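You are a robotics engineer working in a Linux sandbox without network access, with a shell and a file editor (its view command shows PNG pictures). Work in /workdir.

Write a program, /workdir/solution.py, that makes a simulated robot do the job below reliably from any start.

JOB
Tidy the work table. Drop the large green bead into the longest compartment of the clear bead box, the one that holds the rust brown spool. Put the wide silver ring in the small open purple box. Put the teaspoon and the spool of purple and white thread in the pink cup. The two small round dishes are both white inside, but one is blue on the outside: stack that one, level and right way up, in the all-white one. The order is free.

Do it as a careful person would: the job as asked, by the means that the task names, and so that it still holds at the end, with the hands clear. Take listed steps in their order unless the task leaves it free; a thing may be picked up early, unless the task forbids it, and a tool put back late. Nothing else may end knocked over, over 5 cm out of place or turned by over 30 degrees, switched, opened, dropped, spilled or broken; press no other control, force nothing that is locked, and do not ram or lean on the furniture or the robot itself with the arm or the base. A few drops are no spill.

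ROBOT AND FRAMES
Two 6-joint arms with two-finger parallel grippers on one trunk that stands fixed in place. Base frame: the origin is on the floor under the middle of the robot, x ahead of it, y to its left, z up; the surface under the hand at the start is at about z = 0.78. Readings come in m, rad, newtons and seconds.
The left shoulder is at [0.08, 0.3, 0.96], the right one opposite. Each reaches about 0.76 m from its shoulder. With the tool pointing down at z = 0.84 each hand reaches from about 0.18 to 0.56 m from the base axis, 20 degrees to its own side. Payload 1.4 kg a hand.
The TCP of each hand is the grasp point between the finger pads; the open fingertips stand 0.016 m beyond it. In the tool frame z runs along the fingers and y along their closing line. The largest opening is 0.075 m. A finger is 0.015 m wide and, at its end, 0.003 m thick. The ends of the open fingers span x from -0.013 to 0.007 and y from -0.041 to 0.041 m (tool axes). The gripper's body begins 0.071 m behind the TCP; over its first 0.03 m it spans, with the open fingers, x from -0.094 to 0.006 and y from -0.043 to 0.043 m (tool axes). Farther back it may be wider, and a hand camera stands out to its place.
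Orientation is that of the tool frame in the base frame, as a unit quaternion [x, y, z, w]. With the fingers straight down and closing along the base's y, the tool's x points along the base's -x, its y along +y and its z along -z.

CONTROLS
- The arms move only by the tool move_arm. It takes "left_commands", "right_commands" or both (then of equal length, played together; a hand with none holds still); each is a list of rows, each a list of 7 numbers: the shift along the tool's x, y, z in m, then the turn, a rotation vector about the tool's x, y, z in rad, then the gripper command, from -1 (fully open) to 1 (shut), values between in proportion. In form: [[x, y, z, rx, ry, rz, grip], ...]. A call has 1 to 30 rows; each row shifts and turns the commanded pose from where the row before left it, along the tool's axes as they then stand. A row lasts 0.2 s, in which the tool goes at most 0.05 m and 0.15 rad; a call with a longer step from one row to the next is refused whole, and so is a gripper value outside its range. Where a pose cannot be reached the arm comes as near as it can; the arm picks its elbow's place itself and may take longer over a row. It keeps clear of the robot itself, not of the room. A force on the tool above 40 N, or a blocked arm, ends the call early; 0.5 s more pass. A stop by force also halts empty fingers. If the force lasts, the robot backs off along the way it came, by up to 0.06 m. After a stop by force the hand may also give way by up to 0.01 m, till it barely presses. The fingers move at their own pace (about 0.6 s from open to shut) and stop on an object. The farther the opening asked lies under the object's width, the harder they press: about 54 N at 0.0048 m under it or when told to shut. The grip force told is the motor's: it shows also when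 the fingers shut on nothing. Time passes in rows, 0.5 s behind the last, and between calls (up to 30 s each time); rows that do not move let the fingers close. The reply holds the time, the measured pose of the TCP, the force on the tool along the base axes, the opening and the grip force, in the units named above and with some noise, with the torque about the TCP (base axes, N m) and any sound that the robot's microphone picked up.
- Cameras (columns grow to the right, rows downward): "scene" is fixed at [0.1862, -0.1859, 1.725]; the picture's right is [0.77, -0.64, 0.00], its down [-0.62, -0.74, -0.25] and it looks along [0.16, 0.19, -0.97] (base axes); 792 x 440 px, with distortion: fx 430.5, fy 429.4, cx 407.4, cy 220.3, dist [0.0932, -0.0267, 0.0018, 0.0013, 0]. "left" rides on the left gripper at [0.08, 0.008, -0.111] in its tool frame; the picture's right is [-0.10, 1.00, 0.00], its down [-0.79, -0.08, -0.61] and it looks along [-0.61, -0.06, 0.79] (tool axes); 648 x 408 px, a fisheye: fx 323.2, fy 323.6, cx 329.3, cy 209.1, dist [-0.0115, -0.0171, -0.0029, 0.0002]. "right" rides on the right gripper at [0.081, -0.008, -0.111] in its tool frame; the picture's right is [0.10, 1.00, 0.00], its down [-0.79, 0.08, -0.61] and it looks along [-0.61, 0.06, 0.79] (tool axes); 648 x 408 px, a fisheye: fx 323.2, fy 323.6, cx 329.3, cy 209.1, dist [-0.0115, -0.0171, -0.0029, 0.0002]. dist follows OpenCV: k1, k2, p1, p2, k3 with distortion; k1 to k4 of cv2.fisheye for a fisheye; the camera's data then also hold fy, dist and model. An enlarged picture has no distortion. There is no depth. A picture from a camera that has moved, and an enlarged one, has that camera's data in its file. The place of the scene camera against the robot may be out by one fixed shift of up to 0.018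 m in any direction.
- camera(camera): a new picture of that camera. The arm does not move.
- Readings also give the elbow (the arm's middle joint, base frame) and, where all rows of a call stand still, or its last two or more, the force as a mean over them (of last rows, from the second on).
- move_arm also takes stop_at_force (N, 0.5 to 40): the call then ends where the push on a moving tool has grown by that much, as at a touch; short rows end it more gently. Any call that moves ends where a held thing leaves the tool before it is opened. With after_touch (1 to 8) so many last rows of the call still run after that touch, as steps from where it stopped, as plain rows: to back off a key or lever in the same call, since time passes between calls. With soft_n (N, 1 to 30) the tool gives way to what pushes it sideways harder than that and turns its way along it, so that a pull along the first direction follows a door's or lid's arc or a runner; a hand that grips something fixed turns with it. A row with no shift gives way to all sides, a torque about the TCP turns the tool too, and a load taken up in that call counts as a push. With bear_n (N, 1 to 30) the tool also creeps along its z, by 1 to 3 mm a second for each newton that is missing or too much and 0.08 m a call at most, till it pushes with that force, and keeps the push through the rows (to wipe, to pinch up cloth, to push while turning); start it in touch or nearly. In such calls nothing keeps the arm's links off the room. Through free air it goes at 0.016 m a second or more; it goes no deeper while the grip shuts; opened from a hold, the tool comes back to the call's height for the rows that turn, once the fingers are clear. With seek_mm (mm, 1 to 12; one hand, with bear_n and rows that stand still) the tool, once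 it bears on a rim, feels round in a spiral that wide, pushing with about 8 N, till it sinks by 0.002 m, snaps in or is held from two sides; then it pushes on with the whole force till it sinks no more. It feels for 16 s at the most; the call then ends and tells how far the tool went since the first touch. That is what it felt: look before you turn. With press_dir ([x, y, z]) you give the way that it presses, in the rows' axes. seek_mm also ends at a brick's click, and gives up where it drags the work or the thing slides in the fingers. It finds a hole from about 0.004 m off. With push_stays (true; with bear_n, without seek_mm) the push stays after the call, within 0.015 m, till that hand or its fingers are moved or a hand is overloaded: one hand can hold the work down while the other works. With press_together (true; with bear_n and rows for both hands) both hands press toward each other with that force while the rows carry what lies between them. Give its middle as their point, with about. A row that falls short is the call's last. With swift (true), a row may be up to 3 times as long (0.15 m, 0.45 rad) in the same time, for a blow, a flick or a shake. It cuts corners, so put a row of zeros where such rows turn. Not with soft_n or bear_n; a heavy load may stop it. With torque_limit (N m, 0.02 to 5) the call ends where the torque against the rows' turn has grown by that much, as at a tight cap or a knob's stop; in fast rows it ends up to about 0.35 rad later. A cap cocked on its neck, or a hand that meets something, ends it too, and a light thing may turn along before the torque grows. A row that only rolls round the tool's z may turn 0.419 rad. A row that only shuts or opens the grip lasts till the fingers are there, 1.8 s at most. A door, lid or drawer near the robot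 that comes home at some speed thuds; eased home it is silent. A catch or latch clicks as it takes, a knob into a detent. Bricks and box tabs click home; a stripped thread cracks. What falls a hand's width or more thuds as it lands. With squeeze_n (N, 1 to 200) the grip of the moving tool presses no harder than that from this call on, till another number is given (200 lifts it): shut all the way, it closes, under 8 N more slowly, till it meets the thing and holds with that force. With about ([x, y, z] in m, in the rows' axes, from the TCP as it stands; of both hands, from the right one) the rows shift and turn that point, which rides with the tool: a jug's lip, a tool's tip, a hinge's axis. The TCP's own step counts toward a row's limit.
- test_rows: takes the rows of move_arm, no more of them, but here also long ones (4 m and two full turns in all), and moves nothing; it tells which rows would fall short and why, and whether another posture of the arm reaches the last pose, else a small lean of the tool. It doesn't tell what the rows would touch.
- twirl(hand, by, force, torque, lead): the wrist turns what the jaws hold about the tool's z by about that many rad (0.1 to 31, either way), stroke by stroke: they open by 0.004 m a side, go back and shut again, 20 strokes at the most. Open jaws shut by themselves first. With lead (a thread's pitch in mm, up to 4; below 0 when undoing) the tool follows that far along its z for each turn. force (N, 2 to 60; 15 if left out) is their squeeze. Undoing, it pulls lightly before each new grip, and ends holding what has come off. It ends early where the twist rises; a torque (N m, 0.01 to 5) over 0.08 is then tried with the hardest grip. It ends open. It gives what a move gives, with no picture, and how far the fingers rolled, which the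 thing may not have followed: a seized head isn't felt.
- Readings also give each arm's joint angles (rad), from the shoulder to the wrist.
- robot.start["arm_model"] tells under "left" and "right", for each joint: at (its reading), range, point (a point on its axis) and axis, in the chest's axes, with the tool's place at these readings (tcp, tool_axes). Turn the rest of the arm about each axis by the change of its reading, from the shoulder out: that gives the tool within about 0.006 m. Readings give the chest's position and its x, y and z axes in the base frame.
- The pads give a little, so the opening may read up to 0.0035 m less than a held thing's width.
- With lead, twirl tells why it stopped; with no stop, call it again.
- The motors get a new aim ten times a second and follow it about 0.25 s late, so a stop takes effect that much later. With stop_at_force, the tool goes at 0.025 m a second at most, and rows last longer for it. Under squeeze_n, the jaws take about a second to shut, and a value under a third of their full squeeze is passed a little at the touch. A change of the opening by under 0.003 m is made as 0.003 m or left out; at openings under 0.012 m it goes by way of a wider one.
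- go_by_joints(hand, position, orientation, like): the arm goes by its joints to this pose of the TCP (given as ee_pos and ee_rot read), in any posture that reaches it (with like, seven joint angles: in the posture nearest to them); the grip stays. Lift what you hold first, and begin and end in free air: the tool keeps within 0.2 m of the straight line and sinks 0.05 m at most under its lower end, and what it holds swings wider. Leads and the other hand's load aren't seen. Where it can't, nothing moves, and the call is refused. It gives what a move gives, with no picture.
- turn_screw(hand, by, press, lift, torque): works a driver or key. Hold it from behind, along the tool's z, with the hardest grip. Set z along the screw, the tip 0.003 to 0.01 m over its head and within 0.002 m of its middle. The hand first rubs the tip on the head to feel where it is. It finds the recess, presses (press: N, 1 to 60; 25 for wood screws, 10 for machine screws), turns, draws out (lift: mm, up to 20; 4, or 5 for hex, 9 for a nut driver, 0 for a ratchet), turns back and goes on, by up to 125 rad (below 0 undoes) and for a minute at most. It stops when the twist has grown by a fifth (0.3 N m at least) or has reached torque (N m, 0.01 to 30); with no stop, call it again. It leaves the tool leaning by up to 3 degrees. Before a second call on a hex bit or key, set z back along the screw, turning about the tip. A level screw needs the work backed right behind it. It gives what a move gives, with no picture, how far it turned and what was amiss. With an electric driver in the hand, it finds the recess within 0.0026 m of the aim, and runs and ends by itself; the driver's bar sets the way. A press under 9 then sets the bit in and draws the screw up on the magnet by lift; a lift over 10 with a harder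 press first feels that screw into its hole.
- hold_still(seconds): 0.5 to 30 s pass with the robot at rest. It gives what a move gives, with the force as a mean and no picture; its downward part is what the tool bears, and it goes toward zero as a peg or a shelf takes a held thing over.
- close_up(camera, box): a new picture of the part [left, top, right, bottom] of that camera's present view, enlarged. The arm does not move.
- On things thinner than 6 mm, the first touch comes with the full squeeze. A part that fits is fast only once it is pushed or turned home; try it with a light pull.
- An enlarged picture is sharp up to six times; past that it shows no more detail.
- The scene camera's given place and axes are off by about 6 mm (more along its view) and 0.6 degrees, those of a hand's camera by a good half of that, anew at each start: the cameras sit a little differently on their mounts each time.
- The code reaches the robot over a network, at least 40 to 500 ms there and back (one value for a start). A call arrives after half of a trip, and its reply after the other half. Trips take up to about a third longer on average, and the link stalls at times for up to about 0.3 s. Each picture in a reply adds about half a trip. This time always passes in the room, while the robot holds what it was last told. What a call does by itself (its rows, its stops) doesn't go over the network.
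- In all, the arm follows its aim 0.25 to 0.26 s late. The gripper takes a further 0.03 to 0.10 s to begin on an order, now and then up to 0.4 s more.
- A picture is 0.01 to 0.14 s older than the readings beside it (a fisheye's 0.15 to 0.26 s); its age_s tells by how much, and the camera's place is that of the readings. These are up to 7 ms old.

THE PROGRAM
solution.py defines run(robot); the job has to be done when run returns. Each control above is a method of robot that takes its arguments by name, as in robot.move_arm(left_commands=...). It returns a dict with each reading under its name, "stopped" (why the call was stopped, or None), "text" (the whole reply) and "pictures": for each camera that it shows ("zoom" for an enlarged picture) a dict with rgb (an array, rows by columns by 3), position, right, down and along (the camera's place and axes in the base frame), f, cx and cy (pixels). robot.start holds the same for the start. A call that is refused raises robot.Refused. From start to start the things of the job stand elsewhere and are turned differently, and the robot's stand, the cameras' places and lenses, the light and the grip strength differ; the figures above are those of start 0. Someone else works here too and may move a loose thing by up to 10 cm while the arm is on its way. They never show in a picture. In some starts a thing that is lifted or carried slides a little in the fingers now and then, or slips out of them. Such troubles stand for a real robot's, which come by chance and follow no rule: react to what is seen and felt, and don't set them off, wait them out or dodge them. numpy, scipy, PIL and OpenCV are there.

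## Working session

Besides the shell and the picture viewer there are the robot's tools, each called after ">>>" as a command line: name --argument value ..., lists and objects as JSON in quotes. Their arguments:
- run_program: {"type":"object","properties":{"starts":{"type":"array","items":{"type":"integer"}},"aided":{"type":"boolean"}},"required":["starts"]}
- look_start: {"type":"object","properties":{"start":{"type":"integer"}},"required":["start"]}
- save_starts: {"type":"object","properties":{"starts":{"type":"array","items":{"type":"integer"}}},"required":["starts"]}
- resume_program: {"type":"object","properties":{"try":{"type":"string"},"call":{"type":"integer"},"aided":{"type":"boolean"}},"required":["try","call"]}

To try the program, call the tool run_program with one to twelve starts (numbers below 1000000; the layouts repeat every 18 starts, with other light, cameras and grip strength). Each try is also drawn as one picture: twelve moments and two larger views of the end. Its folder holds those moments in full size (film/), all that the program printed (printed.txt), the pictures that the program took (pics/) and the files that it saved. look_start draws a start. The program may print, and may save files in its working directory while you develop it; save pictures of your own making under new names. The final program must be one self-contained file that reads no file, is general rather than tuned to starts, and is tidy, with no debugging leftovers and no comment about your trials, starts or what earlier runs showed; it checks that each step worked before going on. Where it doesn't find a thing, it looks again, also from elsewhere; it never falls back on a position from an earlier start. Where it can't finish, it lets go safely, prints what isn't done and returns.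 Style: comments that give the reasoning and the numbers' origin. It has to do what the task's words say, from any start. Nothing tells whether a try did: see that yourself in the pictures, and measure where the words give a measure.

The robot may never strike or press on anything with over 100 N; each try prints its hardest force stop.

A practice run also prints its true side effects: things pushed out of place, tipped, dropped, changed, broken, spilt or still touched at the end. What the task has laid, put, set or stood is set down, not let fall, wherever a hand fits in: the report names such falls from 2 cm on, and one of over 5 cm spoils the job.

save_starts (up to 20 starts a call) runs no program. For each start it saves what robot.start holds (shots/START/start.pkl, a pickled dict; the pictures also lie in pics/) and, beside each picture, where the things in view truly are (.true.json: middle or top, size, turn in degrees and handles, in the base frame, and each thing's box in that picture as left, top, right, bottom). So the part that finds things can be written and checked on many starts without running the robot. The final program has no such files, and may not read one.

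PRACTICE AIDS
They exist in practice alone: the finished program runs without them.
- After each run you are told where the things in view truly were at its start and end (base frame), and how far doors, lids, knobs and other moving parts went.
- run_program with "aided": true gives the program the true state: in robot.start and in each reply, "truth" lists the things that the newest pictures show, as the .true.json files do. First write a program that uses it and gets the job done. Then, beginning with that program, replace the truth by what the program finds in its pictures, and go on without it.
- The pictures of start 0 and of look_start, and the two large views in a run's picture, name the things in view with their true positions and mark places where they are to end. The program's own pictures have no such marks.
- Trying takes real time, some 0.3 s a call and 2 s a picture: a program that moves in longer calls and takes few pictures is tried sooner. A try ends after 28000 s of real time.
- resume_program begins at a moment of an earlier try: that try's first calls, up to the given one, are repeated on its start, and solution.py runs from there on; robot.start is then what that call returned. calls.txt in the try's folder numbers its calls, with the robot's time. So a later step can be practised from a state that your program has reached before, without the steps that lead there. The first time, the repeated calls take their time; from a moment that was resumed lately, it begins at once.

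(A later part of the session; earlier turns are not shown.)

```bash
cd /workdir; cat src/e_jobs.py | head -420
```

```text
# ------------------------------------------------------------------ the five jobs

HEADINGS = rad(np.arange(-180, 180, 15))
SLANTS = rad([-25, -10, 0, 8, 14, 20, 27, 34, 40])      # of the fingers along a long thing
LIFT = 0.07 * UP                    # enough for a dish that swings down in the fingers to come clear
NO_PLACE = -1000.0                  # the score of a hold in which a thing cannot go into its goal


class Options:
    """Tool poses to choose from. Costs are reckoned in millimetres of lost clearance. The hand
    comes by the stops of way, and leaves to go; both are given as offsets from the pose."""

    def __init__(self, tcps, axes, cost, way=None, go=LIFT):
        self.tcps, self.axes, self.cost = tcps, axes, cost
        if way is None:     # down to a thing on the table: a look from far, one from just over it, a last stop
            way = [0.058 * UP - 0.05 * axes[..., 2], 0.036 * UP, 0.01 * UP]
        *self.way, self.go = (np.broadcast_to(offset, tcps.shape) for offset in (*way, go))

    def __getitem__(self, index):
        return Options(self.tcps[index], self.axes[index], self.cost[index],
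                       [stop[index] for stop in self.way], self.go[index])

    def course(self, arm):
        """The postures at all stops of the way in, at the pose, and at the end of the way out."""
        return np.array([arm.kin.solve(self.tcps + offset, self.axes) for offset in (*self.way, 0, self.go)])


def pinch(points, axes, depth):
    """The TCPs that bring these points between the pads, with the fingers' lowest corner depth below."""
    x, z = grid(np.arange(-0.03, 0.0061, 0.001), np.arange(TIP - 0.025, TIP + 1e-6, 0.001))
    pad = np.stack([x, 0 * x, z], -1)[x >= np.interp(-z, -FINGER[:, 0], FINGER[:, 1]) - 1e-6]
    heights = axes[:, 2] @ pad.T
    heights -= heights.min(1, keepdims=True) + depth
    weights = np.exp(-(heights / 0.0012) ** 2 - ((pad - [0, 0, TIP]) ** 2).sum(1) / 0.02 ** 2)
    return points - apply(axes, weights @ pad / weights.sum(1, keepdims=True))


def round_about(point, depth, cost_of_tilt):
    """Grasps from above of a thing that is round about the vertical through this point."""
    heading, tilt = grid(HEADINGS, rad([-24, -12, 0, 12, 24, 34, 42, 48]))
    axes = tool_axes(heading, tilt)
    return Options(pinch(point, axes, depth), axes, cost_of_tilt * np.abs(tilt))


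def slanting(toward, camera, slant, aside):
    """Tool axes for a long thing that lies along toward: the fingers slant that way and lean
    aside round it; the camera is ahead of them (1) or behind them (-1)."""
    return turn(aside[:, None] * toward) @ tool_axes(heading_of(toward) + np.pi * (camera > 0), -camera * slant)


def lowered(held, axes, own_point, places, floor):
    """The TCPs that bring a point of the held thing over these places, and its lowest point to floor."""
    tcps = places - axes @ held.at(own_point)
    tcps[:, 2] = floor - (axes[:, 2] @ held.at(held.shape.points).T).min(1)
    return tcps


def hanging(direction, heading, lean, aside):
    """Tool axes that point a direction of the tool's x-z plane down, with the fingers toward
    heading; its upper end then leans back toward the hand by lean, and sideways by aside."""
    tilt = np.arctan2(direction[0], direction[2])
    heading = heading + np.pi * (tilt < 0)
    return turn(aside[:, None] * level(heading)) @ tool_axes(heading, tilt - np.sign(tilt) * lean)


def room_in_cup(cup, points):
    """How far inside the cup's wall these points are; ample for those above its rim."""
    own = cup.own(points)
    inside = np.interp(own[..., 2], [CUP_FLOOR, CUP_HEIGHT], CUP_INSIDE) - np.hypot(own[..., 0], own[..., 1])
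    return np.where(own[..., 2] < CUP_HEIGHT + 0.01, inside, 1.0).min(-1)


def slid(arm, views, shifts, swings, others):
    """The held thing as the views show it, if it has slid by about one of these shifts along itself and
    swung by about one of these angles round the pads. Across itself it cannot slide far and stay held."""
    thing, (tcp, axes) = arm.carried(), arm.pose
    along, normal, pads = thing.axes[:, 0], axes[:, 1], tcp + TIP / 2 * axes[:, 2]
    guesses = [thing.moved(shift * along).swung(pads, swing * normal) for shift, swing in zip(*grid(shifts, swings))]
    ways = np.array([[*0.003 * along, 0, 0, 0], [*0.0004 * np.cross(normal, along), 0, 0, 0],
                     [*0.05 * np.cross(normal, thing.middle - pads), *0.05 * normal]])
    return best_fit(guesses, views, ways, others)


class Job:
    """One thing and where it goes."""
    name = goal = None
    opening = width = None      # fingers apart on the way in; least and most reading on the thing
    squeeze = 25                # newtons
    looks = 2                   # at so many stops of the way to the goal the hand looks
    watched = False             # whether the other hand then looks on from the side
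    after = ()                  # what has to be in the goal first
    elevations = (1.4, 0.9, 0.9)    # of the looks that check the outcome

    def grasps(self, thing):
        raise NotImplementedError

    def places(self, bench, arm, held):
        raise NotImplementedError

    def least_score(self, bench):
        """With no better score for its place, the thing is rather laid out anew and taken again."""
        return NO_PLACE

    def in_hand(self, bench, arm, view, beside):
        """The held thing as the hand's view and the views from beside show it; None if they do not."""
        return None

    def settled(self, bench):
        """The room that the thing takes up once it has been let go in its goal."""
        return bench.things[self.name]

    def spot(self, bench):
        """Where to look for the thing once it is in its goal."""
        return bench.things[self.goal].middle

    def sees_goal(self, bench, views):
        return bench.follow_up(self.goal, views)

    def resting(self, bench, views):
        """The thing as these views show it in its goal; None if it is not rightly there."""
        raise NotImplementedError


class BeadJob(Job):
    name, goal, opening, width = "bead", "bead box", 0.036, (0.009, 0.021)
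    elevations = (1.4, 1.1, 1.1)

    def grasps(self, thing):
        return round_about(thing.middle, 0.006, 6)

    def places(self, bench, arm, held):
        """As deep in the free half of the compartment as the fingers fit. The box is far off, so the hand leans over
        its front rows, at worst nearly level and high up; but with one finger under the bead, that would stay on it."""
        case = bench.things[self.goal]
        either_way = rad(np.arange(-60, 61, 15))
        heading, tilt, roll, along, fall = grid(either_way, rad(np.arange(25, 91, 5)), either_way,
                                                [0.045, 0.06], np.geomspace(0.02, 0.11, 15))
        axes = tool_axes(heading, tilt, roll)
        places = case.at(np.stack([along, np.full_like(along, CELL_Y), 0 * along], -1))
        tcps = lowered(held, axes, held.shape.middle, places, case.position[2] + 0.002 + fall)
        over = 0.045 * UP - 0.02 * axes[:, :, 2]
        side_by_side = np.abs(axes[:, 2, 1]) < 0.55     # the fingers close within 33 degrees of level
        return Options(tcps, axes, 300 * fall + 60 * np.abs(along - 0.06), [over, 0.35 * over], over)[side_by_side]

    def spot(self, bench):
        return bench.things[self.goal].at(np.array([0.06, CELL_Y, 0.01]))

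    def resting(self, bench, views):
        """The walls hide it from some sides, so each view is tried by itself. Against the near wall it shows
        only through that, with a contrast of 0.2 to 0.3; but nothing else in there is green."""
        case = bench.things[self.goal]
        floor = case.at(np.array([0, CELL_Y, 0.002]))
        half = np.abs(case.axes[:2, :2]) @ [CASE_HALF[0], CELL_HALF]
        low, high = floor[:2] - half, floor[:2] + half
        for view in views:
            for thing in candidates("pale bead", [view], low, high, lambda points: floor[2], [], 0.15):
                x, y, _ = case.own(thing.middle)
                if abs(y - CELL_Y) < CELL_HALF - 0.005 and abs(x) < CASE_HALF[0]:
                    return thing.named(self.name)
        return None


class RingJob(Job):
    name, goal, opening, width = "ring", "purple box", 0.047, (0.022, 0.032)

    def grasps(self, thing):
        # The ring is 6 mm high, so the fingertips go right down to the table.
        return round_about(thing.middle - 0.0015 * UP, 0.003, 10)

    def places(self, bench, arm, held):
        box = bench.things[self.goal]
        heading, tilt, roll, fall = grid(HEADINGS, rad([0, 12, 24, 34]), rad(np.arange(-180, 180, 45)),
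                                         [0.005, 0.008, 0.012, 0.016])
        axes = tool_axes(heading, tilt, roll)
        slant = np.arccos(np.clip(axes[:, 2] @ held.axes[:, 2], -1, 1))
        tcps = lowered(held, axes, held.shape.middle, box.position, box.position[2] + BOX_FLOOR + fall)
        return Options(tcps, axes, 1200 * fall + 10 * slant, [0.075 * UP, 0.03 * UP, 0.01 * UP])

    def resting(self, bench, views):
        box = bench.things[self.goal]
        floor = box.at(BOX_FLOOR * UP)
        for thing in candidates(self.name, views, floor[:2] - 0.04, floor[:2] + 0.04, lambda points: floor[2], []):
            if np.abs(box.own(thing.middle)[:2]).max() < 0.035:
                return thing
        return None


class DishJob(Job):
    """The dish is wider than the fingers open, so it is pinched by its wall, one finger in it and one under it."""
    name, goal, opening, width, squeeze = "blue dish", "white dish", 0.02, (0.007, 0.015), 45
    SLOPE = rad(42)

    def grasps(self, thing):
        heading, roll = grid(rad(np.arange(-180, 180, 7.5)), rad([-90, 90]))
        axes = thing.axes @ tool_axes(heading, np.pi / 2 - self.SLOPE, roll)
        rim, back = thing.at(0.0225 * UP - 0.0535 * level(heading)), -axes[:, :, 2]
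        # The pads widen toward -x, so their middle is 4 mm that way. The thin lip gives no hold; from a centimetre
        # under it the wall reads 11 mm thick, most of it outside the rim's line, so the fingers keep 3.5 mm that way.
        tcps = rim + axes @ [0.004, 0, 0.014 - TIP] - 0.0035 * np.sign(axes[:, 2:, 1]) * axes[:, :, 1]
        return Options(tcps, axes, 0 * heading, [0.07 * back + 0.04 * UP, 0.04 * back, 0.012 * back])

    def places(self, bench, arm, held):
        under = bench.things[self.goal]
        axes = turn(rad(np.arange(-180, 180, 7.5))[:, None] * UP) @ held.axes.T
        tcps = under.position + (NESTED + 0.003) * UP - axes @ held.position
        way = [LIFT + 0.015 * UP, 0.025 * UP, 0.01 * UP]
        return Options(tcps, axes, np.zeros(len(axes)), way, -0.06 * axes[:, :, 2])

    def in_hand(self, bench, arm, view, beside):
        """By its rim or, if it has swung down so far that the hand sees that edge on, by its blue outside."""
        dish, (tcp, axes) = fit_rim(arm.carried(), [view]), arm.pose
        if dish.contrast > RIM_SEEN:
            return dish
        as_taken, pads = arm.carried().named("dish's outside"), tcp + TIP / 2 * axes[:, 2]
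        guesses = [as_taken.moved(out * axes[:, 2]).swung(pads, axes @ [down, aside, 0])
                   for down, aside, out in zip(*grid(rad(np.arange(-60, 61, 7.5)), rad([-20, 0, 20]), [0, 0.008]))]
        outside = best_fit(guesses, [view], ANY_WAY[:5], [])
        return outside.named(self.name) if outside.contrast > SURE and outside.seen > 0.4 else None

    @staticmethod
    def stacked(rim, under):
        """Whether a rim is level, and as high as that of a dish in the one under it."""
        return (rim.contrast > RIM_SEEN and rim.axes[2, 2] > np.cos(rad(6))
                and abs(rim.position[2] - under.position[2] - NESTED) < 0.006)

    def sees_goal(self, bench, views):
        """The upper dish hides the lower one, so the stack is known by its rim's height."""
        under = bench.things[self.goal]
        old = under.position
        for rim in candidates(self.name, views, *strayed_from(old), lambda points: old[2] + NESTED, []):
            rim = fit_rim(rim, views)
            if self.stacked(rim, under):
                if np.linalg.norm((rim.position - old)[:2]) > 0.02:
                    bench.things[self.goal] = under.moved((rim.position - old) * [1, 1, 0])
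                return True
        return bench.follow_up(self.goal, views)

    def resting(self, bench, views):
        under = bench.things[self.goal]
        dish = fit_rim(Thing(self.name, under.position + NESTED * UP, np.eye(3)), views)
        centred = np.linalg.norm((dish.position - under.position)[:2]) < 0.012
        return dish if centred and self.stacked(dish, under) else None


class SpoolJob(Job):
    """The spool is longer than the cup is wide. It is taken near one end with the fingers slanting
    along it, so that it can be stood up in the cup without the hand lying flat."""
    name, goal, opening, width, watched = "spool", "cup", 0.056, (0.03, 0.042), True
    elevations = (1.0, 1.0, 1.0)    # from straight above one looks through its core

    def grasps(self, thing):
        if abs(thing.axes[2, 0]) > 0.7:     # it has come to stand on end
            return round_about(thing.middle + 0.031 * UP, 0.007, 0)
        end, from_middle, camera, slant, aside = grid([-1, 1], [0.0, 0.025, 0.031], [-1, 1], SLANTS,
                                                      rad([-20, -10, 0, 10, 20]))
        toward = end[:, None] * thing.axes[:, 0]        # from the fingers to the end that goes down
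        axes = slanting(toward, camera, slant, aside)
        tcps = pinch(thing.middle - from_middle[:, None] * toward, axes, 0.010)
        cost = 10 * np.abs(aside) + 300 * np.abs(from_middle - 0.025) + 20 * np.maximum(0.3 - slant, 0)
        return Options(tcps, axes, cost)

    def places(self, bench, arm, held):
        cup = bench.things[self.goal]
        end = np.sign(held.axes[:, 0] @ (held.middle - [0, 0, TIP / 2]))
        heading, lean, aside, fall = grid(HEADINGS, rad([-6, 0, 6, 12]), rad([-8, 0, 8]),
                                          [0.003, 0.007, 0.012, 0.018, 0.026, 0.035])
        axes = hanging(end * held.axes[:, 0], heading, lean, aside)
        foot = held.shape.middle + [end * SPOOL_HALF, 0, 0]
        tcps = lowered(held, axes, foot, cup.position, cup.position[2] + CUP_FLOOR + fall)
        room = room_in_cup(cup, in_base(tcps, axes, held.at(held.shape.points)))
        cost = 700 * fall + 30 * np.hypot(lean, aside) + 3000 * np.maximum(0.003 - room, 0)
        at_rim = (CUP_HEIGHT - CUP_FLOOR - fall)[:, None] * UP
        way = [at_rim + 0.03 * UP, at_rim + 0.008 * UP, at_rim - 0.016 * UP, 0.015 * UP]
        return Options(tcps, axes, cost, way)[room > 0]

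    def least_score(self, bench):
        return NO_PLACE if self.name in bench.laid_anew else -16        # that of a fall of 2.5 cm

    def in_hand(self, bench, arm, view, beside):
        # It is still above the cup, so what is seen of the cup bounds it.
        spool = slid(arm, [view, *beside[-1:]], [-0.012, 0, 0.012], rad(np.arange(-40, 41, 5)),
                     bench.besides(self.name, self.goal))
        return spool if spool.match > FAIR else None

    def resting(self, bench, views):
        """Its top stands out of the cup; its foot is as nearly under that as the wall allows."""
        cup = bench.things[self.goal]
        guesses = [Thing("spool's top", cup.at(np.array([x, y, CUP_FLOOR + 2 * SPOOL_HALF])), np.eye(3))
                   for x, y in zip(*grid(*[np.arange(-0.03, 0.031, 0.0075)] * 2))]
        top = best_fit(guesses, views, ANY_WAY[:3], [])
        x, y, z = cup.own(top.position)
        if top.contrast < FAIR or np.hypot(x, y) > 0.036 or not 0.085 < z < 0.11:
            return None
        foot = cup.at(np.array([x, y, 0]) * min(1, 0.007 / (np.hypot(x, y) + 1e-9)) + CUP_FLOOR * UP)
        along = unit(top.position - foot)
        axes = turn(heading_of(along) * UP) @ turn([0, -np.arcsin(along[2]), 0])
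        return Thing(self.name, top.position - axes @ [SPOOL_HALF, 0, SPOOL_RADIUS], axes)


class SpoonJob(Job):
    """The spoon goes in bowl first beside the spool, and is held slantwise like it.
    It would tip the light cup if that were empty."""
    name, goal, opening, width, watched, looks = "spoon", "cup", 0.028, (0.002, 0.013), True, 4
    after = ("spool",)
    elevations = ()     # upright it mirrors all round it; only the watching hand, to which it is a change, can tell it
    POINT = np.array([0.07, 0, 0.011])      # the bowl's tip

    def grasps(self, thing):
        along, camera, slant, aside = grid([-0.018, -0.026, -0.034], [-1, 1], SLANTS, rad([-10, 0, 10]))
        axes = slanting(thing.axes[:, 0], camera, slant, aside)
        points = thing.at(np.stack([along, 0 * along, np.full_like(along, 0.005)], -1))
        # The handle is thin and low, so the fingertips are aimed 2 mm into the table, by which the arm may be out;
        # when the hand leans, the lower one is.
        higher = self.opening / 2 * np.abs(np.sin(aside)) - 0.002
        cost = 25 * np.abs(aside) - 150 * along + 20 * np.maximum(0.1 - slant, 0)
        return Options(pinch(points, axes, 0.005) + higher[:, None] * UP, axes, cost)

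    def places(self, bench, arm, held):
        """The bowl goes down by the wall, beyond the spool (side 1) or on the hand's side of it."""
        cup, spool = bench.things[self.goal], bench.things["spool"]
        heading, lean, side, fall = grid(HEADINGS, rad([-10, -5, 0, 5, 10, 15]), [-1, 1], [0.012, 0.018, 0.026, 0.035])
        axes = hanging(held.axes[:, 0], heading, lean, 0 * lean)
        outward = side[:, None] * level(heading)
        # The bowl is 9 mm deep, and its middle 23 mm from its tip.
        radius = np.interp(CUP_FLOOR + fall + 0.023, [CUP_FLOOR, CUP_HEIGHT], CUP_INSIDE) - 0.009
        tcps = lowered(held, axes, np.array([0.047, 0, 0.007]), cup.position + radius[:, None] * outward,
                       cup.position[2] + CUP_FLOOR + fall)
        # Where the spool leans, and where the handle would push its top aside, is the worse side.
        leans = outward @ (spool.middle + np.sign(spool.axes[2, 0]) * SPOOL_HALF * spool.axes[:, 0] - cup.position)
        pushed = np.maximum(leans + SPOOL_RADIUS - radius + 0.06 * np.tan(side * lean), 0)
        cost = 400 * fall + 3 * (side < 0) + 500 * (leans + pushed)
        # The other hand has to see it between the pads from their side, which it cannot do from far round the cup.
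        cost += 14 * np.maximum(0.6 - np.abs(axes[:, :2, 1] @ unit((cup.position - bench.other(arm).kin.base)[:2])), 0)
        # The point passes the spool's top far out, and only then, just over the rim, comes inward.
        off_middle = ((tcps + axes @ held.at(self.POINT) - cup.position) * outward).sum(1)
        out = (CUP_INSIDE[1] - 0.005 - off_middle)[:, None] * outward
        at_rim = (CUP_HEIGHT - CUP_FLOOR - fall)[:, None] * UP
        over, back = at_rim + 0.04 * UP + out, -level(heading)
        # The first two stops are off to the side, so that the watching hand sees what lies behind the spoon.
        way = [over + 0.05 * back, over + 0.025 * back, over,
               at_rim + 0.008 * UP + out, at_rim - 0.002 * UP + 0.5 * out, 0.5 * at_rim]
        return Options(tcps, axes, cost, way, 0.06 * UP - 0.03 * axes[:, :, 2])

    def in_hand(self, bench, arm, view, beside):
        if len(beside) < 3:
            return None
        spoon = slid(arm, beside[-1:], [-0.014, -0.007, 0, 0.007, 0.014], rad(np.arange(-45, 46, 2.5)),
                     bench.besides(self.name))
        return spoon if spoon.contrast > 0.3 else None

    def settled(self, bench):
        return bench.things[self.goal].named("standing spoon")

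    def resting(self, bench, views):
        """By its handle: a streak of change that runs out from the outline of cup and spool, mostly by 25 to 50 mm.
        If the spoon has jogged the cup, that is a change too, both where it stood and where it stands."""
        spoon, spool = self.settled(bench), bench.things["spool"]
        cups = [place.at(CUP_HULL * [1.1, 1.1, 1]) for place in (bench.things[self.name], spoon)]
        for view in views:
            away = distance_transform_edt(~view.covered([*cups, spool.at(spool.shape.points)]))
            changed = (view.colour("silver") > 0.7) & view.clear & view.covered([spoon.at(spoon.shape.points)])
            streaks = cv2.connectedComponents((changed & (away > 0)).astype(np.uint8))[1]
            length = away[np.isin(streaks, streaks[away < 3]) & (streaks > 0)].max(initial=0)
            if length / view.focal[0] * np.linalg.norm(spoon.middle - view.position) > 0.01:
                return spoon
        return None


# Small things first; the spool before the spoon, which then fills the gap that is left.
JOBS = [BeadJob(), RingJob(), DishJob(), SpoolJob(), SpoonJob()]


# ------------------------------------------------------------------ choosing poses

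def rate(bench, arm, options, opening, skip=(), held=None, held_skip=(), least_slack=0.04):
    """A score for each option: room round the hand and in the joints, less its cost."""
    course = options.course(arm)
    slack = arm.slack(course).min(0)
    ease = np.interp(slack, [0.02, 0.04, 0.22], [-2.0, 1.0, 5.5])
    plain = np.where(slack > least_slack, ease - options.cost - arm.dislike(course[0]), -np.inf)
    scores = np.full(len(plain), -np.inf)
    order = np.argsort(-plain)[:np.isfinite(plain).sum()]
    for first in range(0, len(order), 300):
        some = order[first:first + 300]
        if plain[some[0]] < scores.max() - 8:   # the rest could hardly catch up
            break
        fingers, rest = np.full(len(some), 0.008), np.full(len(some), 0.025)
        for q in np.roll(course[::-1], -1, axis=0):     # the pose itself first, as it rules out the most
            now = bench.clearances(arm, q[some], opening, skip)
            fingers, rest = np.minimum(fingers, now[0]), np.minimum(rest, now[1])
            if held is not None:
                rest = np.minimum(rest, 0.006 + bench.load_clearance(arm, held, q[some], held_skip) * 4)
            keep = (fingers > 0.0015) & (rest > 0.004)
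            some, fingers, rest = some[keep], fingers[keep], rest[keep]
            if not len(some):
                break
        scores[some] = plain[some] + 1200 * (fingers - 0.008) + 500 * (rest - 0.025)
    return scores


def plan_place(bench, arm, job, held, stop=None):
    """Score and best pose to let go in. If the hand is at a stop of its way there, it would rather stay on that way."""
    options = job.places(bench, arm, held)
    if stop is not None:
        tcp, axes = arm.pose
        options.cost = (options.cost + 12 * np.linalg.norm(turn_between(axes, options.axes), axis=1)
                        + 200 * np.linalg.norm(options.tcps + options.way[stop] - tcp, axis=1))
    # The dish's lower finger has to go right down to the other dish's wall.
    skip = (job.name, job.goal) if isinstance(job, DishJob) else (job.name,)
    # A real hold is a millimetre or two off the planned one, which should not rule out the planned place.
    least_slack, leeway = (0.02, 3) if held is arm.held else (0.04, 0)
    scores = rate(bench, arm, options, job.width[1] + 0.006, skip, held, (job.name, job.goal, *job.after), least_slack)
    least = job.least_score(bench) - leeway if stop is None else NO_PLACE
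    return (scores.max(), options[scores.argmax()]) if (scores > least).any() else (-np.inf, None)


def plan_grasp(bench, job):
    """Score, arm and grasp that do best for both taking the thing and putting it down. The score
    is minus infinity if the grasp only serves to lay the thing out anew."""
    thing, best, plan = bench.things[job.name], -np.inf, (-np.inf, None, None)
```

```bash
cd /workdir; sed -n 420,470p src/e_jobs.py; cat src/f_work.py
```

```text
    thing, best, plan = bench.things[job.name], -np.inf, (-np.inf, None, None)
    options = job.grasps(thing)
    for arm in bench.arms:
        scores, tried = rate(bench, arm, options, job.opening, (job.name,)), []
        for k in np.argsort(-scores):
            if scores[k] + 6 <= best or len(tried) == 24:       # no place scores over 6
                break
            held = thing.into(options.tcps[k], options.axes[k])
            # Grasps that hold the thing alike would be put down alike.
            mark = np.append(held.axes[:, 0 if thing.shape.period else 2] * thing.shape.radius, held.middle)
            if all(np.linalg.norm(mark - earlier) > 0.004 for earlier in tried):
                tried.append(mark)
                place = plan_place(bench, arm, job, held)[0]
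                total = scores[k] + max(place, job.least_score(bench) - 15)     # the detour has its own risks
                if total > best:
                    best, plan = total, (scores[k] + place, arm, options[k])
    return plan


def plan_laying(bench, arm, job):
    """A pose in which to lay the held thing down again: where it was taken or, if it cannot be
    taken to its goal from there, on free table nearby and turned so that it can."""
    def prospect(option):
        bench.things[job.name] = held.out_of(option.tcps, option.axes)
        score = plan_grasp(bench, job)[0]
        del bench.things[job.name]
        return score

    tcp, axes, held = arm.taken_at
    back = Options(tcp[None], axes[None], np.zeros(1), [LIFT])[0]
    if np.isfinite(prospect(back)):
        return back
    x, y, swing = grid(*[np.arange(-0.16, 0.161, 0.04)] * 2, rad(np.arange(-180, 180, 30)))
    tcps = tcp + np.stack([x, y, np.full_like(x, TABLE - bench.ground(held.out_of(tcp, axes).middle))], -1)
    turned = turn(swing[:, None] * UP) @ axes
    points = in_base(tcps, turned, held.at(held.shape.points))
    room = np.minimum(bench.distance(points, give=0.1), TRUNK(points) - 0.04).min(1)
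    options = Options(tcps, turned, 20 * np.hypot(x, y) - 200 * np.minimum(room, 0.07), [LIFT])
    fitting = (room > 0.025) & (bench.ground(points).max(1) == TABLE) & bench.surely_table(points).all(1)
    scores = np.full(len(x), -np.inf)
    scores[fitting] = rate(bench, arm, options[fitting], job.opening)
    # The best spot for each way of turning it; the first with a good prospect will do.
    spots = [np.where(swing == angle, scores, -np.inf).argmax() for angle in np.unique(swing[np.isfinite(scores)])]
    best, plan = -np.inf, back
    for k in sorted(spots, key=lambda k: -scores[k]):
        if best < -8 and (score := prospect(options[k])) > best:
            best, plan = score, options[k]
    return plan

# ------------------------------------------------------------------ taking and putting

def holds(arm):
    return arm.opening > 0.0008     # shut on nothing the fingers read zero


def check_grip(arm):
    if not holds(arm):
        raise Setback(f"the {arm.held.name} has left the fingers")


def approach(bench, arm, option):
    """Travel to the first stop of the way in. False if the robot would not go the whole course."""
    course = option.course(arm)
    return bench.travel(arm, course[0], course[1:])


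def come_to(bench, job):
    """Bring an open hand to the first stop of its way to the job's thing. Returns the arm, the grasp,
    and the thing as it was planned for; from there all is seen to stand as the plan has it."""
    for _ in range(8):
        bench.park(*bench.arms)
        _, arm, grasp = plan_grasp(bench, job)
        if grasp is None:
            raise Setback(f"no hand can take the {job.name} where it lies")
        before = dict(bench.things)
        arm.set_opening(job.opening)
        if approach(bench, arm, grasp):
            views = [arm.look()]
            bench.notice_changes(views)
            if bench.in_sight(job.name, views) and all(apart(before[key], bench.things[key]) < 0.01 for key in before):
                return arm, grasp, before[job.name]
    raise Setback(f"no hand gets to the {job.name}")


def take(bench, job):
    """Take the job's thing and lift it. Returns the arm that holds it."""
    def aim():      # the grasp moves along with the thing
        now = bench.things[job.name]
        swing = now.axes @ planned.axes.T
        if np.linalg.norm(turn_between(planned.axes, now.axes)) > 0.3 or apart(planned, now) > 0.015:
            raise Setback(f"the {job.name} is not where it was")
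        return now.middle + swing @ (grasp.tcps - planned.middle), swing @ grasp.axes

    arm, grasp, planned = come_to(bench, job)
    # Should this go fail, the next is rather made in another way; the more so, the oftener it has.
    arm.shunned.append((arm.intended, 4 + arm.dislike(arm.intended)))
    for deeper in (0.0, 0.003):
        tcp, axes = aim()
        arm.advance(tcp + grasp.way[1], axes, 0.07)
        if not bench.follow_up(job.name, [arm.look()]):
            raise Setback(f"the {job.name} is not where it was")
        tcp, axes = aim()
        if not all(arm.advance(tcp + offset, axes, 0.04) for offset in (*grasp.way[1:], deeper * axes[:, 2])):
            raise Setback(f"something is in the way to the {job.name}")
        arm.set_opening(0.0, job.squeeze)
        if job.width[0] < arm.opening < job.width[1]:
            break
        arm.set_opening(job.opening)            # at best they have caught its edge
        arm.come_out()
    else:
        raise Setback(f"the fingers have not closed on the {job.name}")
    # Closing centres the thing between the pads; along them it is where the hand has got to.
    arm.held = bench.things.pop(job.name).into(tcp + axes @ ((arm.pose[0] - tcp) @ axes * [1, 0, 1]), axes)
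    arm.taken_at, arm.way_back = (tcp, axes, arm.held), [tcp + grasp.go]
    arm.come_out()
    check_grip(arm)
    return arm


def post_watcher(bench, arm, point):
    """A hand's own camera sees a long thing end on, so the other hand comes to look at this point from
    the side, from where it leaves the first one room to go on. Returns its view, in a list, if it can."""
    watcher, ahead = bench.other(arm), arm.pose[1][:, 2]
    for _ in range(3):
        views = bench.look_at(point, 0.6, [watcher], [ahead, -ahead])
        if not views or arm.allows(np.array(arm.ahead)):
            return views
        watcher.shunned.append((watcher.intended, np.inf))
    bench.park(watcher)
    return []


def look_on(bench, watcher, beside):
    """Add a view of the watching hand to its earlier ones. It has not moved, so bare metal shows as a change."""
    beside.append(bench.look(watcher))
    if len(beside) > 2:
        beside[-1].take_changes_for("silver", beside[:2])


def close_in(bench, arm, job, place, beside):
    """At the first stops of the way to the goal, see how the goal stands and how the thing is held,
    and mend the plan. Returns the place, or None if the hand has to come anew."""
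    for stop in range(job.looks):
        if stop and not arm.advance(place.tcps + place.way[stop], place.axes):
            return None
        check_grip(arm)
        view = arm.look()
        if beside:
            look_on(bench, bench.other(arm), beside)
        elif job.watched and not stop:
            beside += post_watcher(bench, arm, bench.things[job.goal].position + 0.11 * UP)
        was = arm.carried()
        arm.held = (job.in_hand(bench, arm, view, beside) or was).into(*arm.pose)
        bench.notice_changes([view, *beside[-1:]])
        if not stop and not bench.in_sight(job.goal, [view, *beside]):
            return None
        place = plan_place(bench, arm, job, arm.held, stop)[1]
        # At the last stop the thing is too near its goal for more than a small correction.
        if place is None or stop == job.looks - 1 and apart(was, arm.carried()) > 0.012:
            return None
        tcp = place.tcps + place.way[stop]
        if np.linalg.norm(tcp - arm.pose[0]) > 0.03 or np.linalg.norm(turn_between(arm.pose[1], place.axes)) > 0.6:
            return None                 # too far to go there straight
        if not arm.advance(tcp, place.axes):
            return None
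    return place


def put(bench, arm, job):
    """Carry the held thing to its goal and set it down. Returns the watching hand's view of the outcome, if any."""
    hindered = False
    for _ in range(8):
        arm.come_out()
        bench.park(bench.other(arm))
        place, beside = plan_place(bench, arm, job, arm.held)[1], []
        if place is None:
            break
        if not approach(bench, arm, place):
            continue
        first, place = arm.intended, close_in(bench, arm, job, place, beside)
        arm.shunned.append((first, 2))
        if place and all(arm.advance(place.tcps + offset, place.axes, 0.04) for offset in place.way[job.looks:]):
            arm.advance(place.tcps, place.axes, 0.03)       # if it stops short here, it rests already
            check_grip(arm)
            let_go(bench, arm, place.tcps + place.go)
            bench.things[job.name] = job.settled(bench)
            if len(beside) > 2:     # back where the watching hand first saw it, the hand is no change
                arm.slide(place.tcps + place.way[0])
                look_on(bench, bench.other(arm), beside)
                return beside[-1:]
            return []
        if arm.way_back and arm.held_up:
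            if hindered:
                raise Setback(f"something is in the way into the {job.goal}")
            hindered = True
    raise Setback(f"the {job.name} cannot be put down as it is held")


def let_go(bench, arm, way_out):
    thing = arm.carried()       # freed of its load the hand springs up by some millimetres
    arm.set_opening(arm.opening + 0.009)
    bench.things[thing.name], arm.held, arm.way_back = thing, None, [way_out]
    arm.come_out()


def lay_down(bench, arm):
    """Set the held thing down on a spot from which it can be taken anew, or else right under the hand."""
    bench.park(bench.other(arm))
    job = next(job for job in JOBS if job.name == arm.held.name)
    any(approach(bench, arm, plan_laying(bench, arm, job)) for _ in range(3))
    bench.laid_anew.add(job.name)
    arm.held = (job.in_hand(bench, arm, arm.look(), []) or arm.carried()).into(*arm.pose)
    (tcp, axes), thing = arm.kin.pose(arm.intended), arm.carried()
    drop = thing.at(thing.shape.points)[:, 2].min() - bench.ground(thing.middle) - 0.002
    for rest in (0.04, 0.025, 0.01, 0.0):
        if rest < drop and not arm.advance(tcp - (drop - rest) * UP, axes):
            break
    let_go(bench, arm, arm.pose[0] - 0.04 * axes[:, 2] + 0.02 * UP)


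def clear_hands(bench):
    """Take the hands out from among the things, empty, and park them."""
    for _ in range(3):
        try:
            for arm in bench.arms:
                if arm.held:
                    arm.send([STILL] * 3)           # lets the fingers shut if the thing is gone
                    if not holds(arm):
                        bench.things[arm.held.name], arm.held = arm.carried(), None
                if not arm.held and arm.asked_opening == 0:
                    arm.set_opening(arm.opening + 0.012)
                arm.come_out()
                if arm.held:
                    lay_down(bench, arm)
            bench.park(*bench.arms)
            return
        except MISHAPS as setback:
            print(f"Setback: {setback}.")


def is_done(bench, job, beside=()):
    """Whether the job's thing rests in its goal, by the watching hand's view or by looks from two or three sides."""
    for views in itertools.chain([beside] if beside else [], bench.look_round(job.spot(bench), job.elevations)):
        thing = job.resting(bench, views) if job.sees_goal(bench, views) else None
        if thing is not None:
            bench.things[job.name], bench.inside[job.name] = thing, job.goal
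            return True
    return False


def do(bench, job, amiss):
    """Up to five goes at one job, given what was amiss with it before.
    Returns what still is, or None once it is seen to be done."""
    if any(name not in bench.inside for name in job.after):
        return f"it has to go in after the {job.after[0]}"
    for arm in bench.arms:
        arm.shunned = []
    for _ in range(5):
        try:
            if job.goal not in bench.things and not bench.find_again(job.goal):
                return f"the {job.goal} is nowhere to be seen"
            if amiss and job.goal == "cup" and bench.cup_has_fallen():
                return "the cup has been knocked over"
            if amiss or job.name not in bench.things:
                found = bench.find_again(job.name)
                # It may have fallen into its goal, or have lain there unseen.
                if not found or np.linalg.norm((bench.things[job.name].middle - job.spot(bench))[:2]) < 0.07:
                    if is_done(bench, job):
                        return None
                if not found:
                    return "it is nowhere to be seen"
            if is_done(bench, job, put(bench, take(bench, job), job)):
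                return None
            amiss = f"it is not seen to rest in the {job.goal}"
        except MISHAPS as setback:
            amiss = str(setback)
        print(f"Setback with the {job.name}: {amiss}.")
        clear_hands(bench)
    return amiss


def run(robot):
    bench, amiss = Bench(robot), {}
    try:
        bench.survey()
        for name in sorted({name for job in JOBS for name in (job.name, job.goal)} - set(bench.things)):
            bench.find_again(name)      # before any hand goes down, since it could be in the way
        for job in 2 * JOBS:            # what fails at first gets a second turn
            if job.name not in bench.inside:
                amiss[job] = do(bench, job, amiss.get(job))
    except MISHAPS as setback:
        print(f"Setback: {setback}.")
    clear_hands(bench)
    for job in JOBS:
        if job.name in bench.inside:
            print(f"The {job.name} is in the {job.goal}.")
        else:
            reason = amiss.get(job, "the work broke off")
            print(f"Not done, or not seen to be: the {job.name} in the {job.goal}; {reason}.")
```

```bash
cd /workdir; cat src/a_base.py
```

```text
"""Tidy the bead table with two arms and their hand cameras.

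The arms' readings are off by several degrees, so the program first looks at the
table from a number of postures and works out the joints' true zeros from the
grain of the wood. The same pictures show where the things stand. Each thing is
then looked at again from close by before it is taken, and so is its goal before
it is let go; what has moved or slipped meanwhile is found and taken anew.

Lengths are in metres, angles in radians, places in the base frame. A pose is a
pair (TCP, tool axes as columns). Sizes of things were measured in pictures.
"""
import contextlib
import itertools

import cv2
import numpy as np
from scipy.ndimage import distance_transform_edt, map_coordinates
from scipy.optimize import least_squares, minimize
from scipy.spatial import ConvexHull
from scipy.spatial.distance import cdist
from scipy.spatial.transform import Rotation

TABLE = 0.78                        # the table top, as the task gives it
MAT = TABLE + 0.004                 # the top of the knitted mat on it
UP = np.array([0.0, 0.0, 1.0])
DOWN_AXES = np.diag([-1.0, 1.0, -1.0])   # fingers down, camera toward the robot
FULL_OPENING = 0.075
TIP = 0.016                         # the fingertips stand this far beyond the TCP
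rad = np.radians


class Setback(Exception):
    """A step did not work out; it is begun again after a fresh look."""


MISHAPS = (Setback, ValueError, cv2.error)      # the last two: a fit that breaks down on an odd picture


# ------------------------------------------------------------------ geometry

def unit(v):
    return v / np.linalg.norm(v, axis=-1, keepdims=True)


def wrap(angle):
    return (angle + np.pi) % (2 * np.pi) - np.pi


def turn(vector):
    return Rotation.from_rotvec(vector).as_matrix()


def turn_between(a, b):
    """Rotation vector, in the base frame, that takes the axes a to the axes b."""
    return Rotation.from_matrix(b @ np.swapaxes(a, -1, -2)).as_rotvec()


def heading_of(v):
    return np.arctan2(v[..., 1], v[..., 0])


def level(heading):
    """The level unit vector with this heading."""
    return np.stack([np.cos(heading), np.sin(heading), np.zeros_like(heading)], -1)


def tool_axes(heading, tilt=0.0, roll=0.0):
    """Fingers leaning by tilt from straight down toward heading. With no roll they
    close level and the camera is on the side away from heading: low for a tilt
    above zero, high for one below."""
    angles = np.stack(np.broadcast_arrays(heading, -np.asarray(tilt), -np.asarray(roll)), -1)
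    return Rotation.from_euler("ZYZ", angles).as_matrix() @ DOWN_AXES


def apply(axes, v):
    return np.einsum("...ij,...j->...i", axes, v)


def grid(*ranges):
    """Every combination of the given values, one array for each range."""
    return [g.ravel() for g in np.meshgrid(*ranges, indexing="ij")]


class Kinematics:
    """One arm in closed form: a turn about the vertical, three parallel pitch
    joints, then yaw and roll about one point. Works on whole arrays of postures."""

    JOINTS = [0, 1, 3, 4, 5, 6]     # the third of the seven readings is no joint

    def __init__(self, model, chest, sign):
        points = np.array(model["point"])[self.JOINTS] + chest
        at = np.array(model["at"])[self.JOINTS]
        roll_axis = unit(np.array(model["axis"][6]))
        base, shoulder, elbow, wrist, yaw_point, roll_point = points
        hub = roll_point + roll_axis * ((yaw_point - roll_point) @ roll_axis)
        self.sign = sign            # the right arm (-1) mirrors the left (+1)
        self.limits = np.array(model["range"])[self.JOINTS]
        self.base = np.array([base[0], base[1], shoulder[2]])
        self.neck, self.upper, self.fore, self.link = (
            np.linalg.norm(b - a) for a, b in
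            ((self.base, shoulder), (shoulder, elbow), (elbow, wrist), (wrist, hub)))
        self.bend = at[1] + at[2] - np.arccos((wrist - elbow)[2] / self.fore)
        self.hub_to_tcp = np.array(model["tool_axes"]) @ (model["tcp"] + chest - hub)
        self.shift = np.zeros(3)    # where the whole arm truly stands, less where it is said to

    def chain(self, q):
        """Elbow, wrist, the hub of yaw and roll, TCP and tool axes at the angles q."""
        q = np.moveaxis(q, -1, 0)
        azimuth, pitch = -self.sign * q[0], q[1] + q[2] + q[3]
        out = level(azimuth)

        def limb(length, angle):
            return length * (np.sin(angle)[..., None] * out + np.cos(angle)[..., None] * UP)

        elbow = self.base + self.shift + self.neck * out + limb(self.upper, q[1])
        wrist = elbow + limb(self.fore, q[1] + q[2] - self.bend)
        hub = wrist + limb(self.link, pitch)
        hand = np.stack([pitch - np.pi, self.sign * (q[4] - np.pi / 2), self.sign * q[5]], -1)
        axes = turn(azimuth[..., None] * UP) @ Rotation.from_euler("YXZ", hand).as_matrix() @ DOWN_AXES
        return elbow, wrist, hub, hub + axes @ self.hub_to_tcp, axes

    def pose(self, q):
        return self.chain(q)[3:]

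    def solve(self, tcp, axes):
        """The angles for a pose, elbow up; NaN where it is out of reach."""
        hub = tcp - axes @ self.hub_to_tcp - self.base - self.shift
        azimuth = heading_of(hub)
        m = turn(-azimuth[..., None] * UP) @ axes @ DOWN_AXES
        pitch = np.arctan2(m[..., 0, 2], m[..., 2, 2]) + np.pi
        yaw = -np.arcsin(np.clip(m[..., 1, 2], -1, 1))
        roll = np.arctan2(m[..., 1, 0], m[..., 1, 1])
        out = np.hypot(hub[..., 0], hub[..., 1]) - self.neck - self.link * np.sin(pitch)
        up = hub[..., 2] - self.link * np.cos(pitch)
        cos = (out ** 2 + up ** 2 - self.upper ** 2 - self.fore ** 2) / (2 * self.upper * self.fore)
        fold = np.where(np.abs(cos) < 1, np.arccos(np.clip(cos, -1, 1)), np.nan)
        lift = np.arctan2(out, up) - np.arctan2(self.fore * np.sin(fold), self.upper + self.fore * cos)
        elbow = fold + self.bend
        return np.stack([-self.sign * azimuth, lift, elbow, wrap(pitch - lift - elbow),
                         np.pi / 2 + self.sign * yaw, self.sign * roll], -1)

    def slack(self, q):
        """How far the nearest joint is from its end. An elbow 0.35 rad from straight counts
        as one, since the hand is slow to settle there and lies far from where it is read."""
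        room = np.minimum(q - self.limits[:, 0], self.limits[:, 1] - q).min(-1)
        return np.nan_to_num(np.minimum(room, (q[..., 2] - self.bend - 0.35) / 2), nan=-1.0)


# A finger in tool axes, as sections (z, least x, thickness): its edge on the
# camera's side runs straight at x = FINGER_FRONT, the other slants at 45 degrees.
FINGER = np.array([[TIP, -0.006, 0.003], [-0.013, -0.033, 0.007],
                   [-0.035, -0.053, 0.015], [-0.060, -0.097, 0.025]])
FINGER_FRONT = 0.006
# The rest of the hand as balls (x, y, z, radius): the rail, the motor, the camera.
HAND_BALLS = np.array(
    [[x, y, -0.076, 0.016] for x in (-0.082, -0.057, -0.033, -0.008) for y in (-0.03, 0.0, 0.03)]
    + [[-0.044, 0.0, z, 0.032] for z in (-0.105, -0.135)]
    + [[-0.084, 0.0, -0.1, 0.016], [0.02, 0.0, -0.122, 0.012], [0.05, 0.0, -0.122, 0.012],
       [0.087, 0.0, -0.12, 0.026]])


def finger_points(opening, side, depths):
    """Points round one finger's sections at these depths (tool axes)."""
    back = np.interp(-depths, -FINGER[:, 0], FINGER[:, 1])
    thick = np.interp(-depths, -FINGER[:, 0], FINGER[:, 2])
    return np.concatenate([
        np.stack([back + (FINGER_FRONT - back) * a, side * (opening / 2 + thick * b), depths], -1)
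        for a in (0.0, 0.33, 0.67, 1.0) for b in (0.0, 1.0)])


def finger_slices(opening):
    depths = np.linspace(TIP, -0.062, 9)
    return [finger_points(opening, side, depths[k:k + 2]) for side in (-1, 1) for k in range(8)]


# ------------------------------------------------------------------ moving

# How far each joint trails its command while it turns, measured on slow moves; the
# shoulder's figure is for each metre of reach, since its friction grows with its load.
TRAILING = np.array([0.0035, 0.029, 0.006, 0.006, 0.0055, 0.005])
STILL = np.zeros(6)


class Arm:
    """One arm. Poses given to it and read from it are true ones: the readings
    with the joints' zero errors taken out."""

    def __init__(self, robot, name, readings):
        self.robot, self.name, self.readings = robot, name, readings
        self.sign = 1 if name == "left" else -1
        self.kin = Kinematics(robot.start["arm_model"][name],
                              np.array(robot.start["chest position"]), self.sign)
        self.offsets = np.zeros(6)  # true angles less read angles, on the whole
        self.play = np.zeros(6)     # what bending and backlash add to that just now
        self.grain = None           # the map of the table that tells the play
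        self.mount = np.zeros(6)    # the camera's turn and shift on its mount, tool axes
        self.wood = None            # the table's colour in this hand's camera
        self.aim = self.read_angles  # where the joints are meant to be, as read
        self.sag = np.zeros(6)      # by how much the command has to lead them, friction apart
        self.command = self.aim     # the angles of the pose that was last commanded
        self.asked_opening = FULL_OPENING
        self.held = None            # the thing in the fingers, posed in tool axes
        self.taken_at = None        # the pose in which it was taken, and how it was held then
        self.way_back = []          # while the hand is down among things: the TCPs it came by
        self.ahead = []             # the postures that it is about to go through
        self.shunned = []           # postures that have not served, each with what its like costs from now on

    @property
    def zeros(self):
        return self.offsets + self.play

    @property
    def read_angles(self):
        return np.array(self.readings[self.name + "_joint angles"])[Kinematics.JOINTS]

    @property
    def angles(self):
        return self.read_angles + self.zeros

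    @property
    def intended(self):
        return self.aim + self.zeros

    @property
    def pose(self):
        return self.kin.pose(self.angles)

    @property
    def miss(self):
        """From the TCP to where it is meant to be."""
        return self.kin.pose(self.intended)[0] - self.pose[0]

    @property
    def held_up(self):
        """Whether it misses by more than friction leaves once that has been made good."""
        return np.linalg.norm(self.miss) > 0.007

    @property
    def opening(self):
        return self.readings[self.name + "_opening"]

    def carried(self):
        return self.held.out_of(*self.pose)

    def slack(self, q):
        return np.minimum(self.kin.slack(q), self.kin.slack(q - self.zeros))

    def dislike(self, postures):
        return sum(np.where(np.abs(postures - posture).max(-1) < 0.2, cost, 0) for posture, cost in self.shunned)

    def rows(self, tcps, axes):
        """Rows that lead the commanded pose through these poses."""
        tcp, tool = self.kin.pose(self.command)
        tcps, axes = np.vstack([tcp, tcps]), np.concatenate([tool[None], axes])
        return (np.stack([np.diff(tcps, axis=0), turn_between(axes[:-1], axes[1:])], 1) @ axes[:-1]).reshape(-1, 6)

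    def commands(self, rows):
        grip = float(np.clip(1 - 2 * self.asked_opening / FULL_OPENING, -1, 1))
        return {self.name + "_commands": [[*map(float, row), grip] for row in rows]}

    def allows(self, postures):
        """Whether the robot would go through these true postures; it has its own idea of keeping clear of itself."""
        rows = self.rows(*self.kin.pose(postures - self.zeros + self.sag))
        try:
            return "fall short" not in self.robot.test_rows(**self.commands(rows))["text"]
        except self.robot.Refused:
            return False

    def send(self, rows, **options):
        """Play rows; a stop or a row that falls short is a setback."""
        for first in range(0, len(rows), 30):
            try:
                reply = self.robot.move_arm(**self.commands(rows[first:first + 30]), **options)
            except self.robot.Refused as refusal:
                raise Setback(f"the {self.name} arm refused a move: {refusal}") from None
            self.readings.update(reply)
            if reply["stopped"] or "out of reach" in reply["text"]:
                self.aim = self.command = self.read_angles      # the robot goes on from where the arm is
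                raise Setback(f"the {self.name} arm was stopped: {reply['stopped'] or 'out of reach'}")

    def follow(self, path, speed=0.2, push=0.03):
        """Go through a row of true postures. The command leads each joint by its sag, and by
        its friction the way it has to turn. What is then missing is added to the sag, but
        push at most, since each millimetre of it presses a newton on anything in the way."""
        path = path - self.zeros
        last_leg = path[-1] - (self.read_angles if len(path) < 12 else path[-10])
        friction = TRAILING * [1, np.hypot(*(self.kin.pose(path[-1])[0] - self.kin.base)[:2]), 1, 1, 1, 1]
        trail = friction * np.clip(last_leg / 0.004, -1, 1)
        commanded = np.vstack([self.command, path + self.sag + trail])
        self.send([*self.rows(*paced(*self.kin.pose(commanded), speed)), STILL])    # the still row lets the arm arrive
        self.aim, self.command = path[-1], commanded[-1]
        missing = self.aim - self.read_angles
        # A joint that was not asked to turn tells of its sag only if friction cannot explain the miss.
        unexplained = missing + trail - np.clip(missing + trail, -friction, friction)
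        change = 0.8 * np.where(np.abs(last_leg) > 0.004, missing, unexplained)
        size = np.linalg.norm(self.kin.pose(self.aim + change)[0] - self.kin.pose(self.aim)[0])
        self.sag = self.sag + change * min(1, push / (size + 1e-9))

    def slide(self, tcp, axes=None, speed=0.06, push=0.008):
        """Go straight to a nearby pose."""
        start, start_axes = self.kin.pose(self.intended)
        swing = np.zeros(3) if axes is None else turn_between(start_axes, axes)
        count = int(max(np.linalg.norm(tcp - start) / 0.01, np.linalg.norm(swing) / 0.05)) + 2
        part = np.linspace(0, 1, count)[:, None]
        path = self.kin.solve(start + part * (tcp - start), turn(part * swing) @ start_axes)
        if self.slack(path[1:]).min() < min(-0.03, self.slack(self.intended)):
            raise Setback(f"the {self.name} arm cannot reach along its way")
        self.follow(path, speed, push)

    def advance(self, tcp, axes, speed=0.05):
        """Go on to a pose down among the things. Friction leaves the TCP up to a centimetre off, which
        is made good; False if it stays off, since then something is in the way."""
        self.way_back.append(self.kin.pose(self.intended)[0])
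        self.slide(tcp, axes, speed, 0.004)
        for close_enough in (0.002, 0.002, 0.004):
            if close_enough < np.linalg.norm(self.miss) < 0.012:
                self.follow(self.intended[None], push=0.003)
        return not self.held_up

    def come_out(self):
        while self.way_back:
            self.slide(self.way_back[-1])
            self.way_back.pop()

    def set_opening(self, opening, squeeze=200):
        self.asked_opening = opening
        self.send([STILL], squeeze_n=squeeze)

    def look(self):
        """A picture, placed by the table's grain. If that is not found in it, the hand may not have been at rest."""
        for pause in ([], [STILL] * 4):
            self.send(pause)
            view = View(self, self.robot.camera(camera=self.name)["pictures"][self.name])
            if self.grain is None or self.grain.locate(view):
                break
        self.play = view.play
        return view


def paced(tcps, axes, speed):
    """One pose for each row of a move at about speed (m/s) from the first of these poses through the rest."""
    shifts, turns = np.diff(tcps, axis=0), turn_between(axes[:-1], axes[1:])
    # A row lasts 0.2 s and may turn by 0.15 rad; slow moves turn slowly too.
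    cost = np.maximum(np.linalg.norm(shifts, axis=1) / (0.2 * speed), np.linalg.norm(turns, axis=1) / min(0.14, speed))
    marks = np.concatenate([[0], np.cumsum(cost + 1e-9)])
    steps = np.ones(int(np.ceil(marks[-1])) + (marks[-1] > 2))
    if marks[-1] > 2:               # half steps at both ends keep the soft arm from swinging
        steps[[0, -1]] = 0.5
    at = np.interp(np.cumsum(steps) / steps.sum() * marks[-1], marks, np.arange(len(marks)))
    k = np.minimum(at.astype(int), len(shifts) - 1)
    return tcps[k] + (at - k)[:, None] * shifts[k], turn((at - k)[:, None] * turns[k]) @ axes[k]


def joint_path(start, end):
    return np.linspace(start, end, int(np.abs(end - start).max() / 0.03) + 2)
```

```bash
cd /workdir; ls runs/044_start424/pics | tr '\n' ' ' | sed 's/\.json//g' | cut -c1-3000; cat sheet.py
```

```text
000_left 000_left.png 000_right 000_right.png 000_scene 000_scene.png 004_left 004_left.png 007_left 007_left.png 009_left 009_left.png 012_left 012_left.png 014_left 014_left.png 017_left 017_left.png 019_left 019_left.png 022_left 022_left.png 025_left 025_left.png 027_left 027_left.png 030_left 030_left.png 033_right 033_right.png 036_right 036_right.png 038_right 038_right.png 041_right 041_right.png 043_right 043_right.png 046_right 046_right.png 048_right 048_right.png 051_right 051_right.png 054_right 054_right.png 056_right 056_right.png 059_right 059_right.png 065_left 065_left.png 069_left 069_left.png 079_left 079_left.png 081_left 081_left.png 089_left 089_left.png 091_left 091_left.png 102_left 102_left.png 105_left 105_left.png 112_left 112_left.png 116_left 116_left.png 126_left 126_left.png 132_left 132_left.png 141_left 141_left.png 144_left 144_left.png 151_right 151_right.png 154_right 154_right.png 156_right 156_right.png 168_right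 168_right.png 173_right 173_right.png 181_right 181_right.png 185_right 185_right.png 191_left 191_left.png 194_left 194_left.png 206_left 206_left.png 209_right 209_right.png 216_left 216_left.png 218_left 218_left.png 219_right 219_right.png 229_right 229_right.png 232_left 232_left.png 241_right 241_right.png 243_right 243_right.png 256_right 256_right.png 259_right 259_right.png 264_right 264_right.png 267_right 267_right.png 274_right 274_right.png 277_right 277_right.png 288_right 288_right.png 291_left 291_left.png 296_right 296_right.png 297_left 297_left.png 303_right 303_right.png 304_left 304_left.png 308_right 308_right.png 309_left 309_left.png 318_left 318_left.png 
import sys
from PIL import Image, ImageDraw
def sheet(d,names,out,W=432,H=272,cols=4):
    n=len(names); rows=(n+cols-1)//cols
    S=Image.new('RGB',(cols*W,rows*H))
    for i,nm in enumerate(names):
        im=Image.open(f'runs/{d}/pics/{nm}.png').convert('RGB').resize((W,H))
        ImageDraw.Draw(im).text((4,4),nm,fill=(255,255,0))
        S.paste(im,((i%cols)*W,(i//cols)*H))
    S.save(out)
if __name__=='__main__':
    big=len(sys.argv)-3<=6
    sheet(sys.argv[1],sys.argv[3:],sys.argv[2],*((648,408,3) if big else (432,272,4)))
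```

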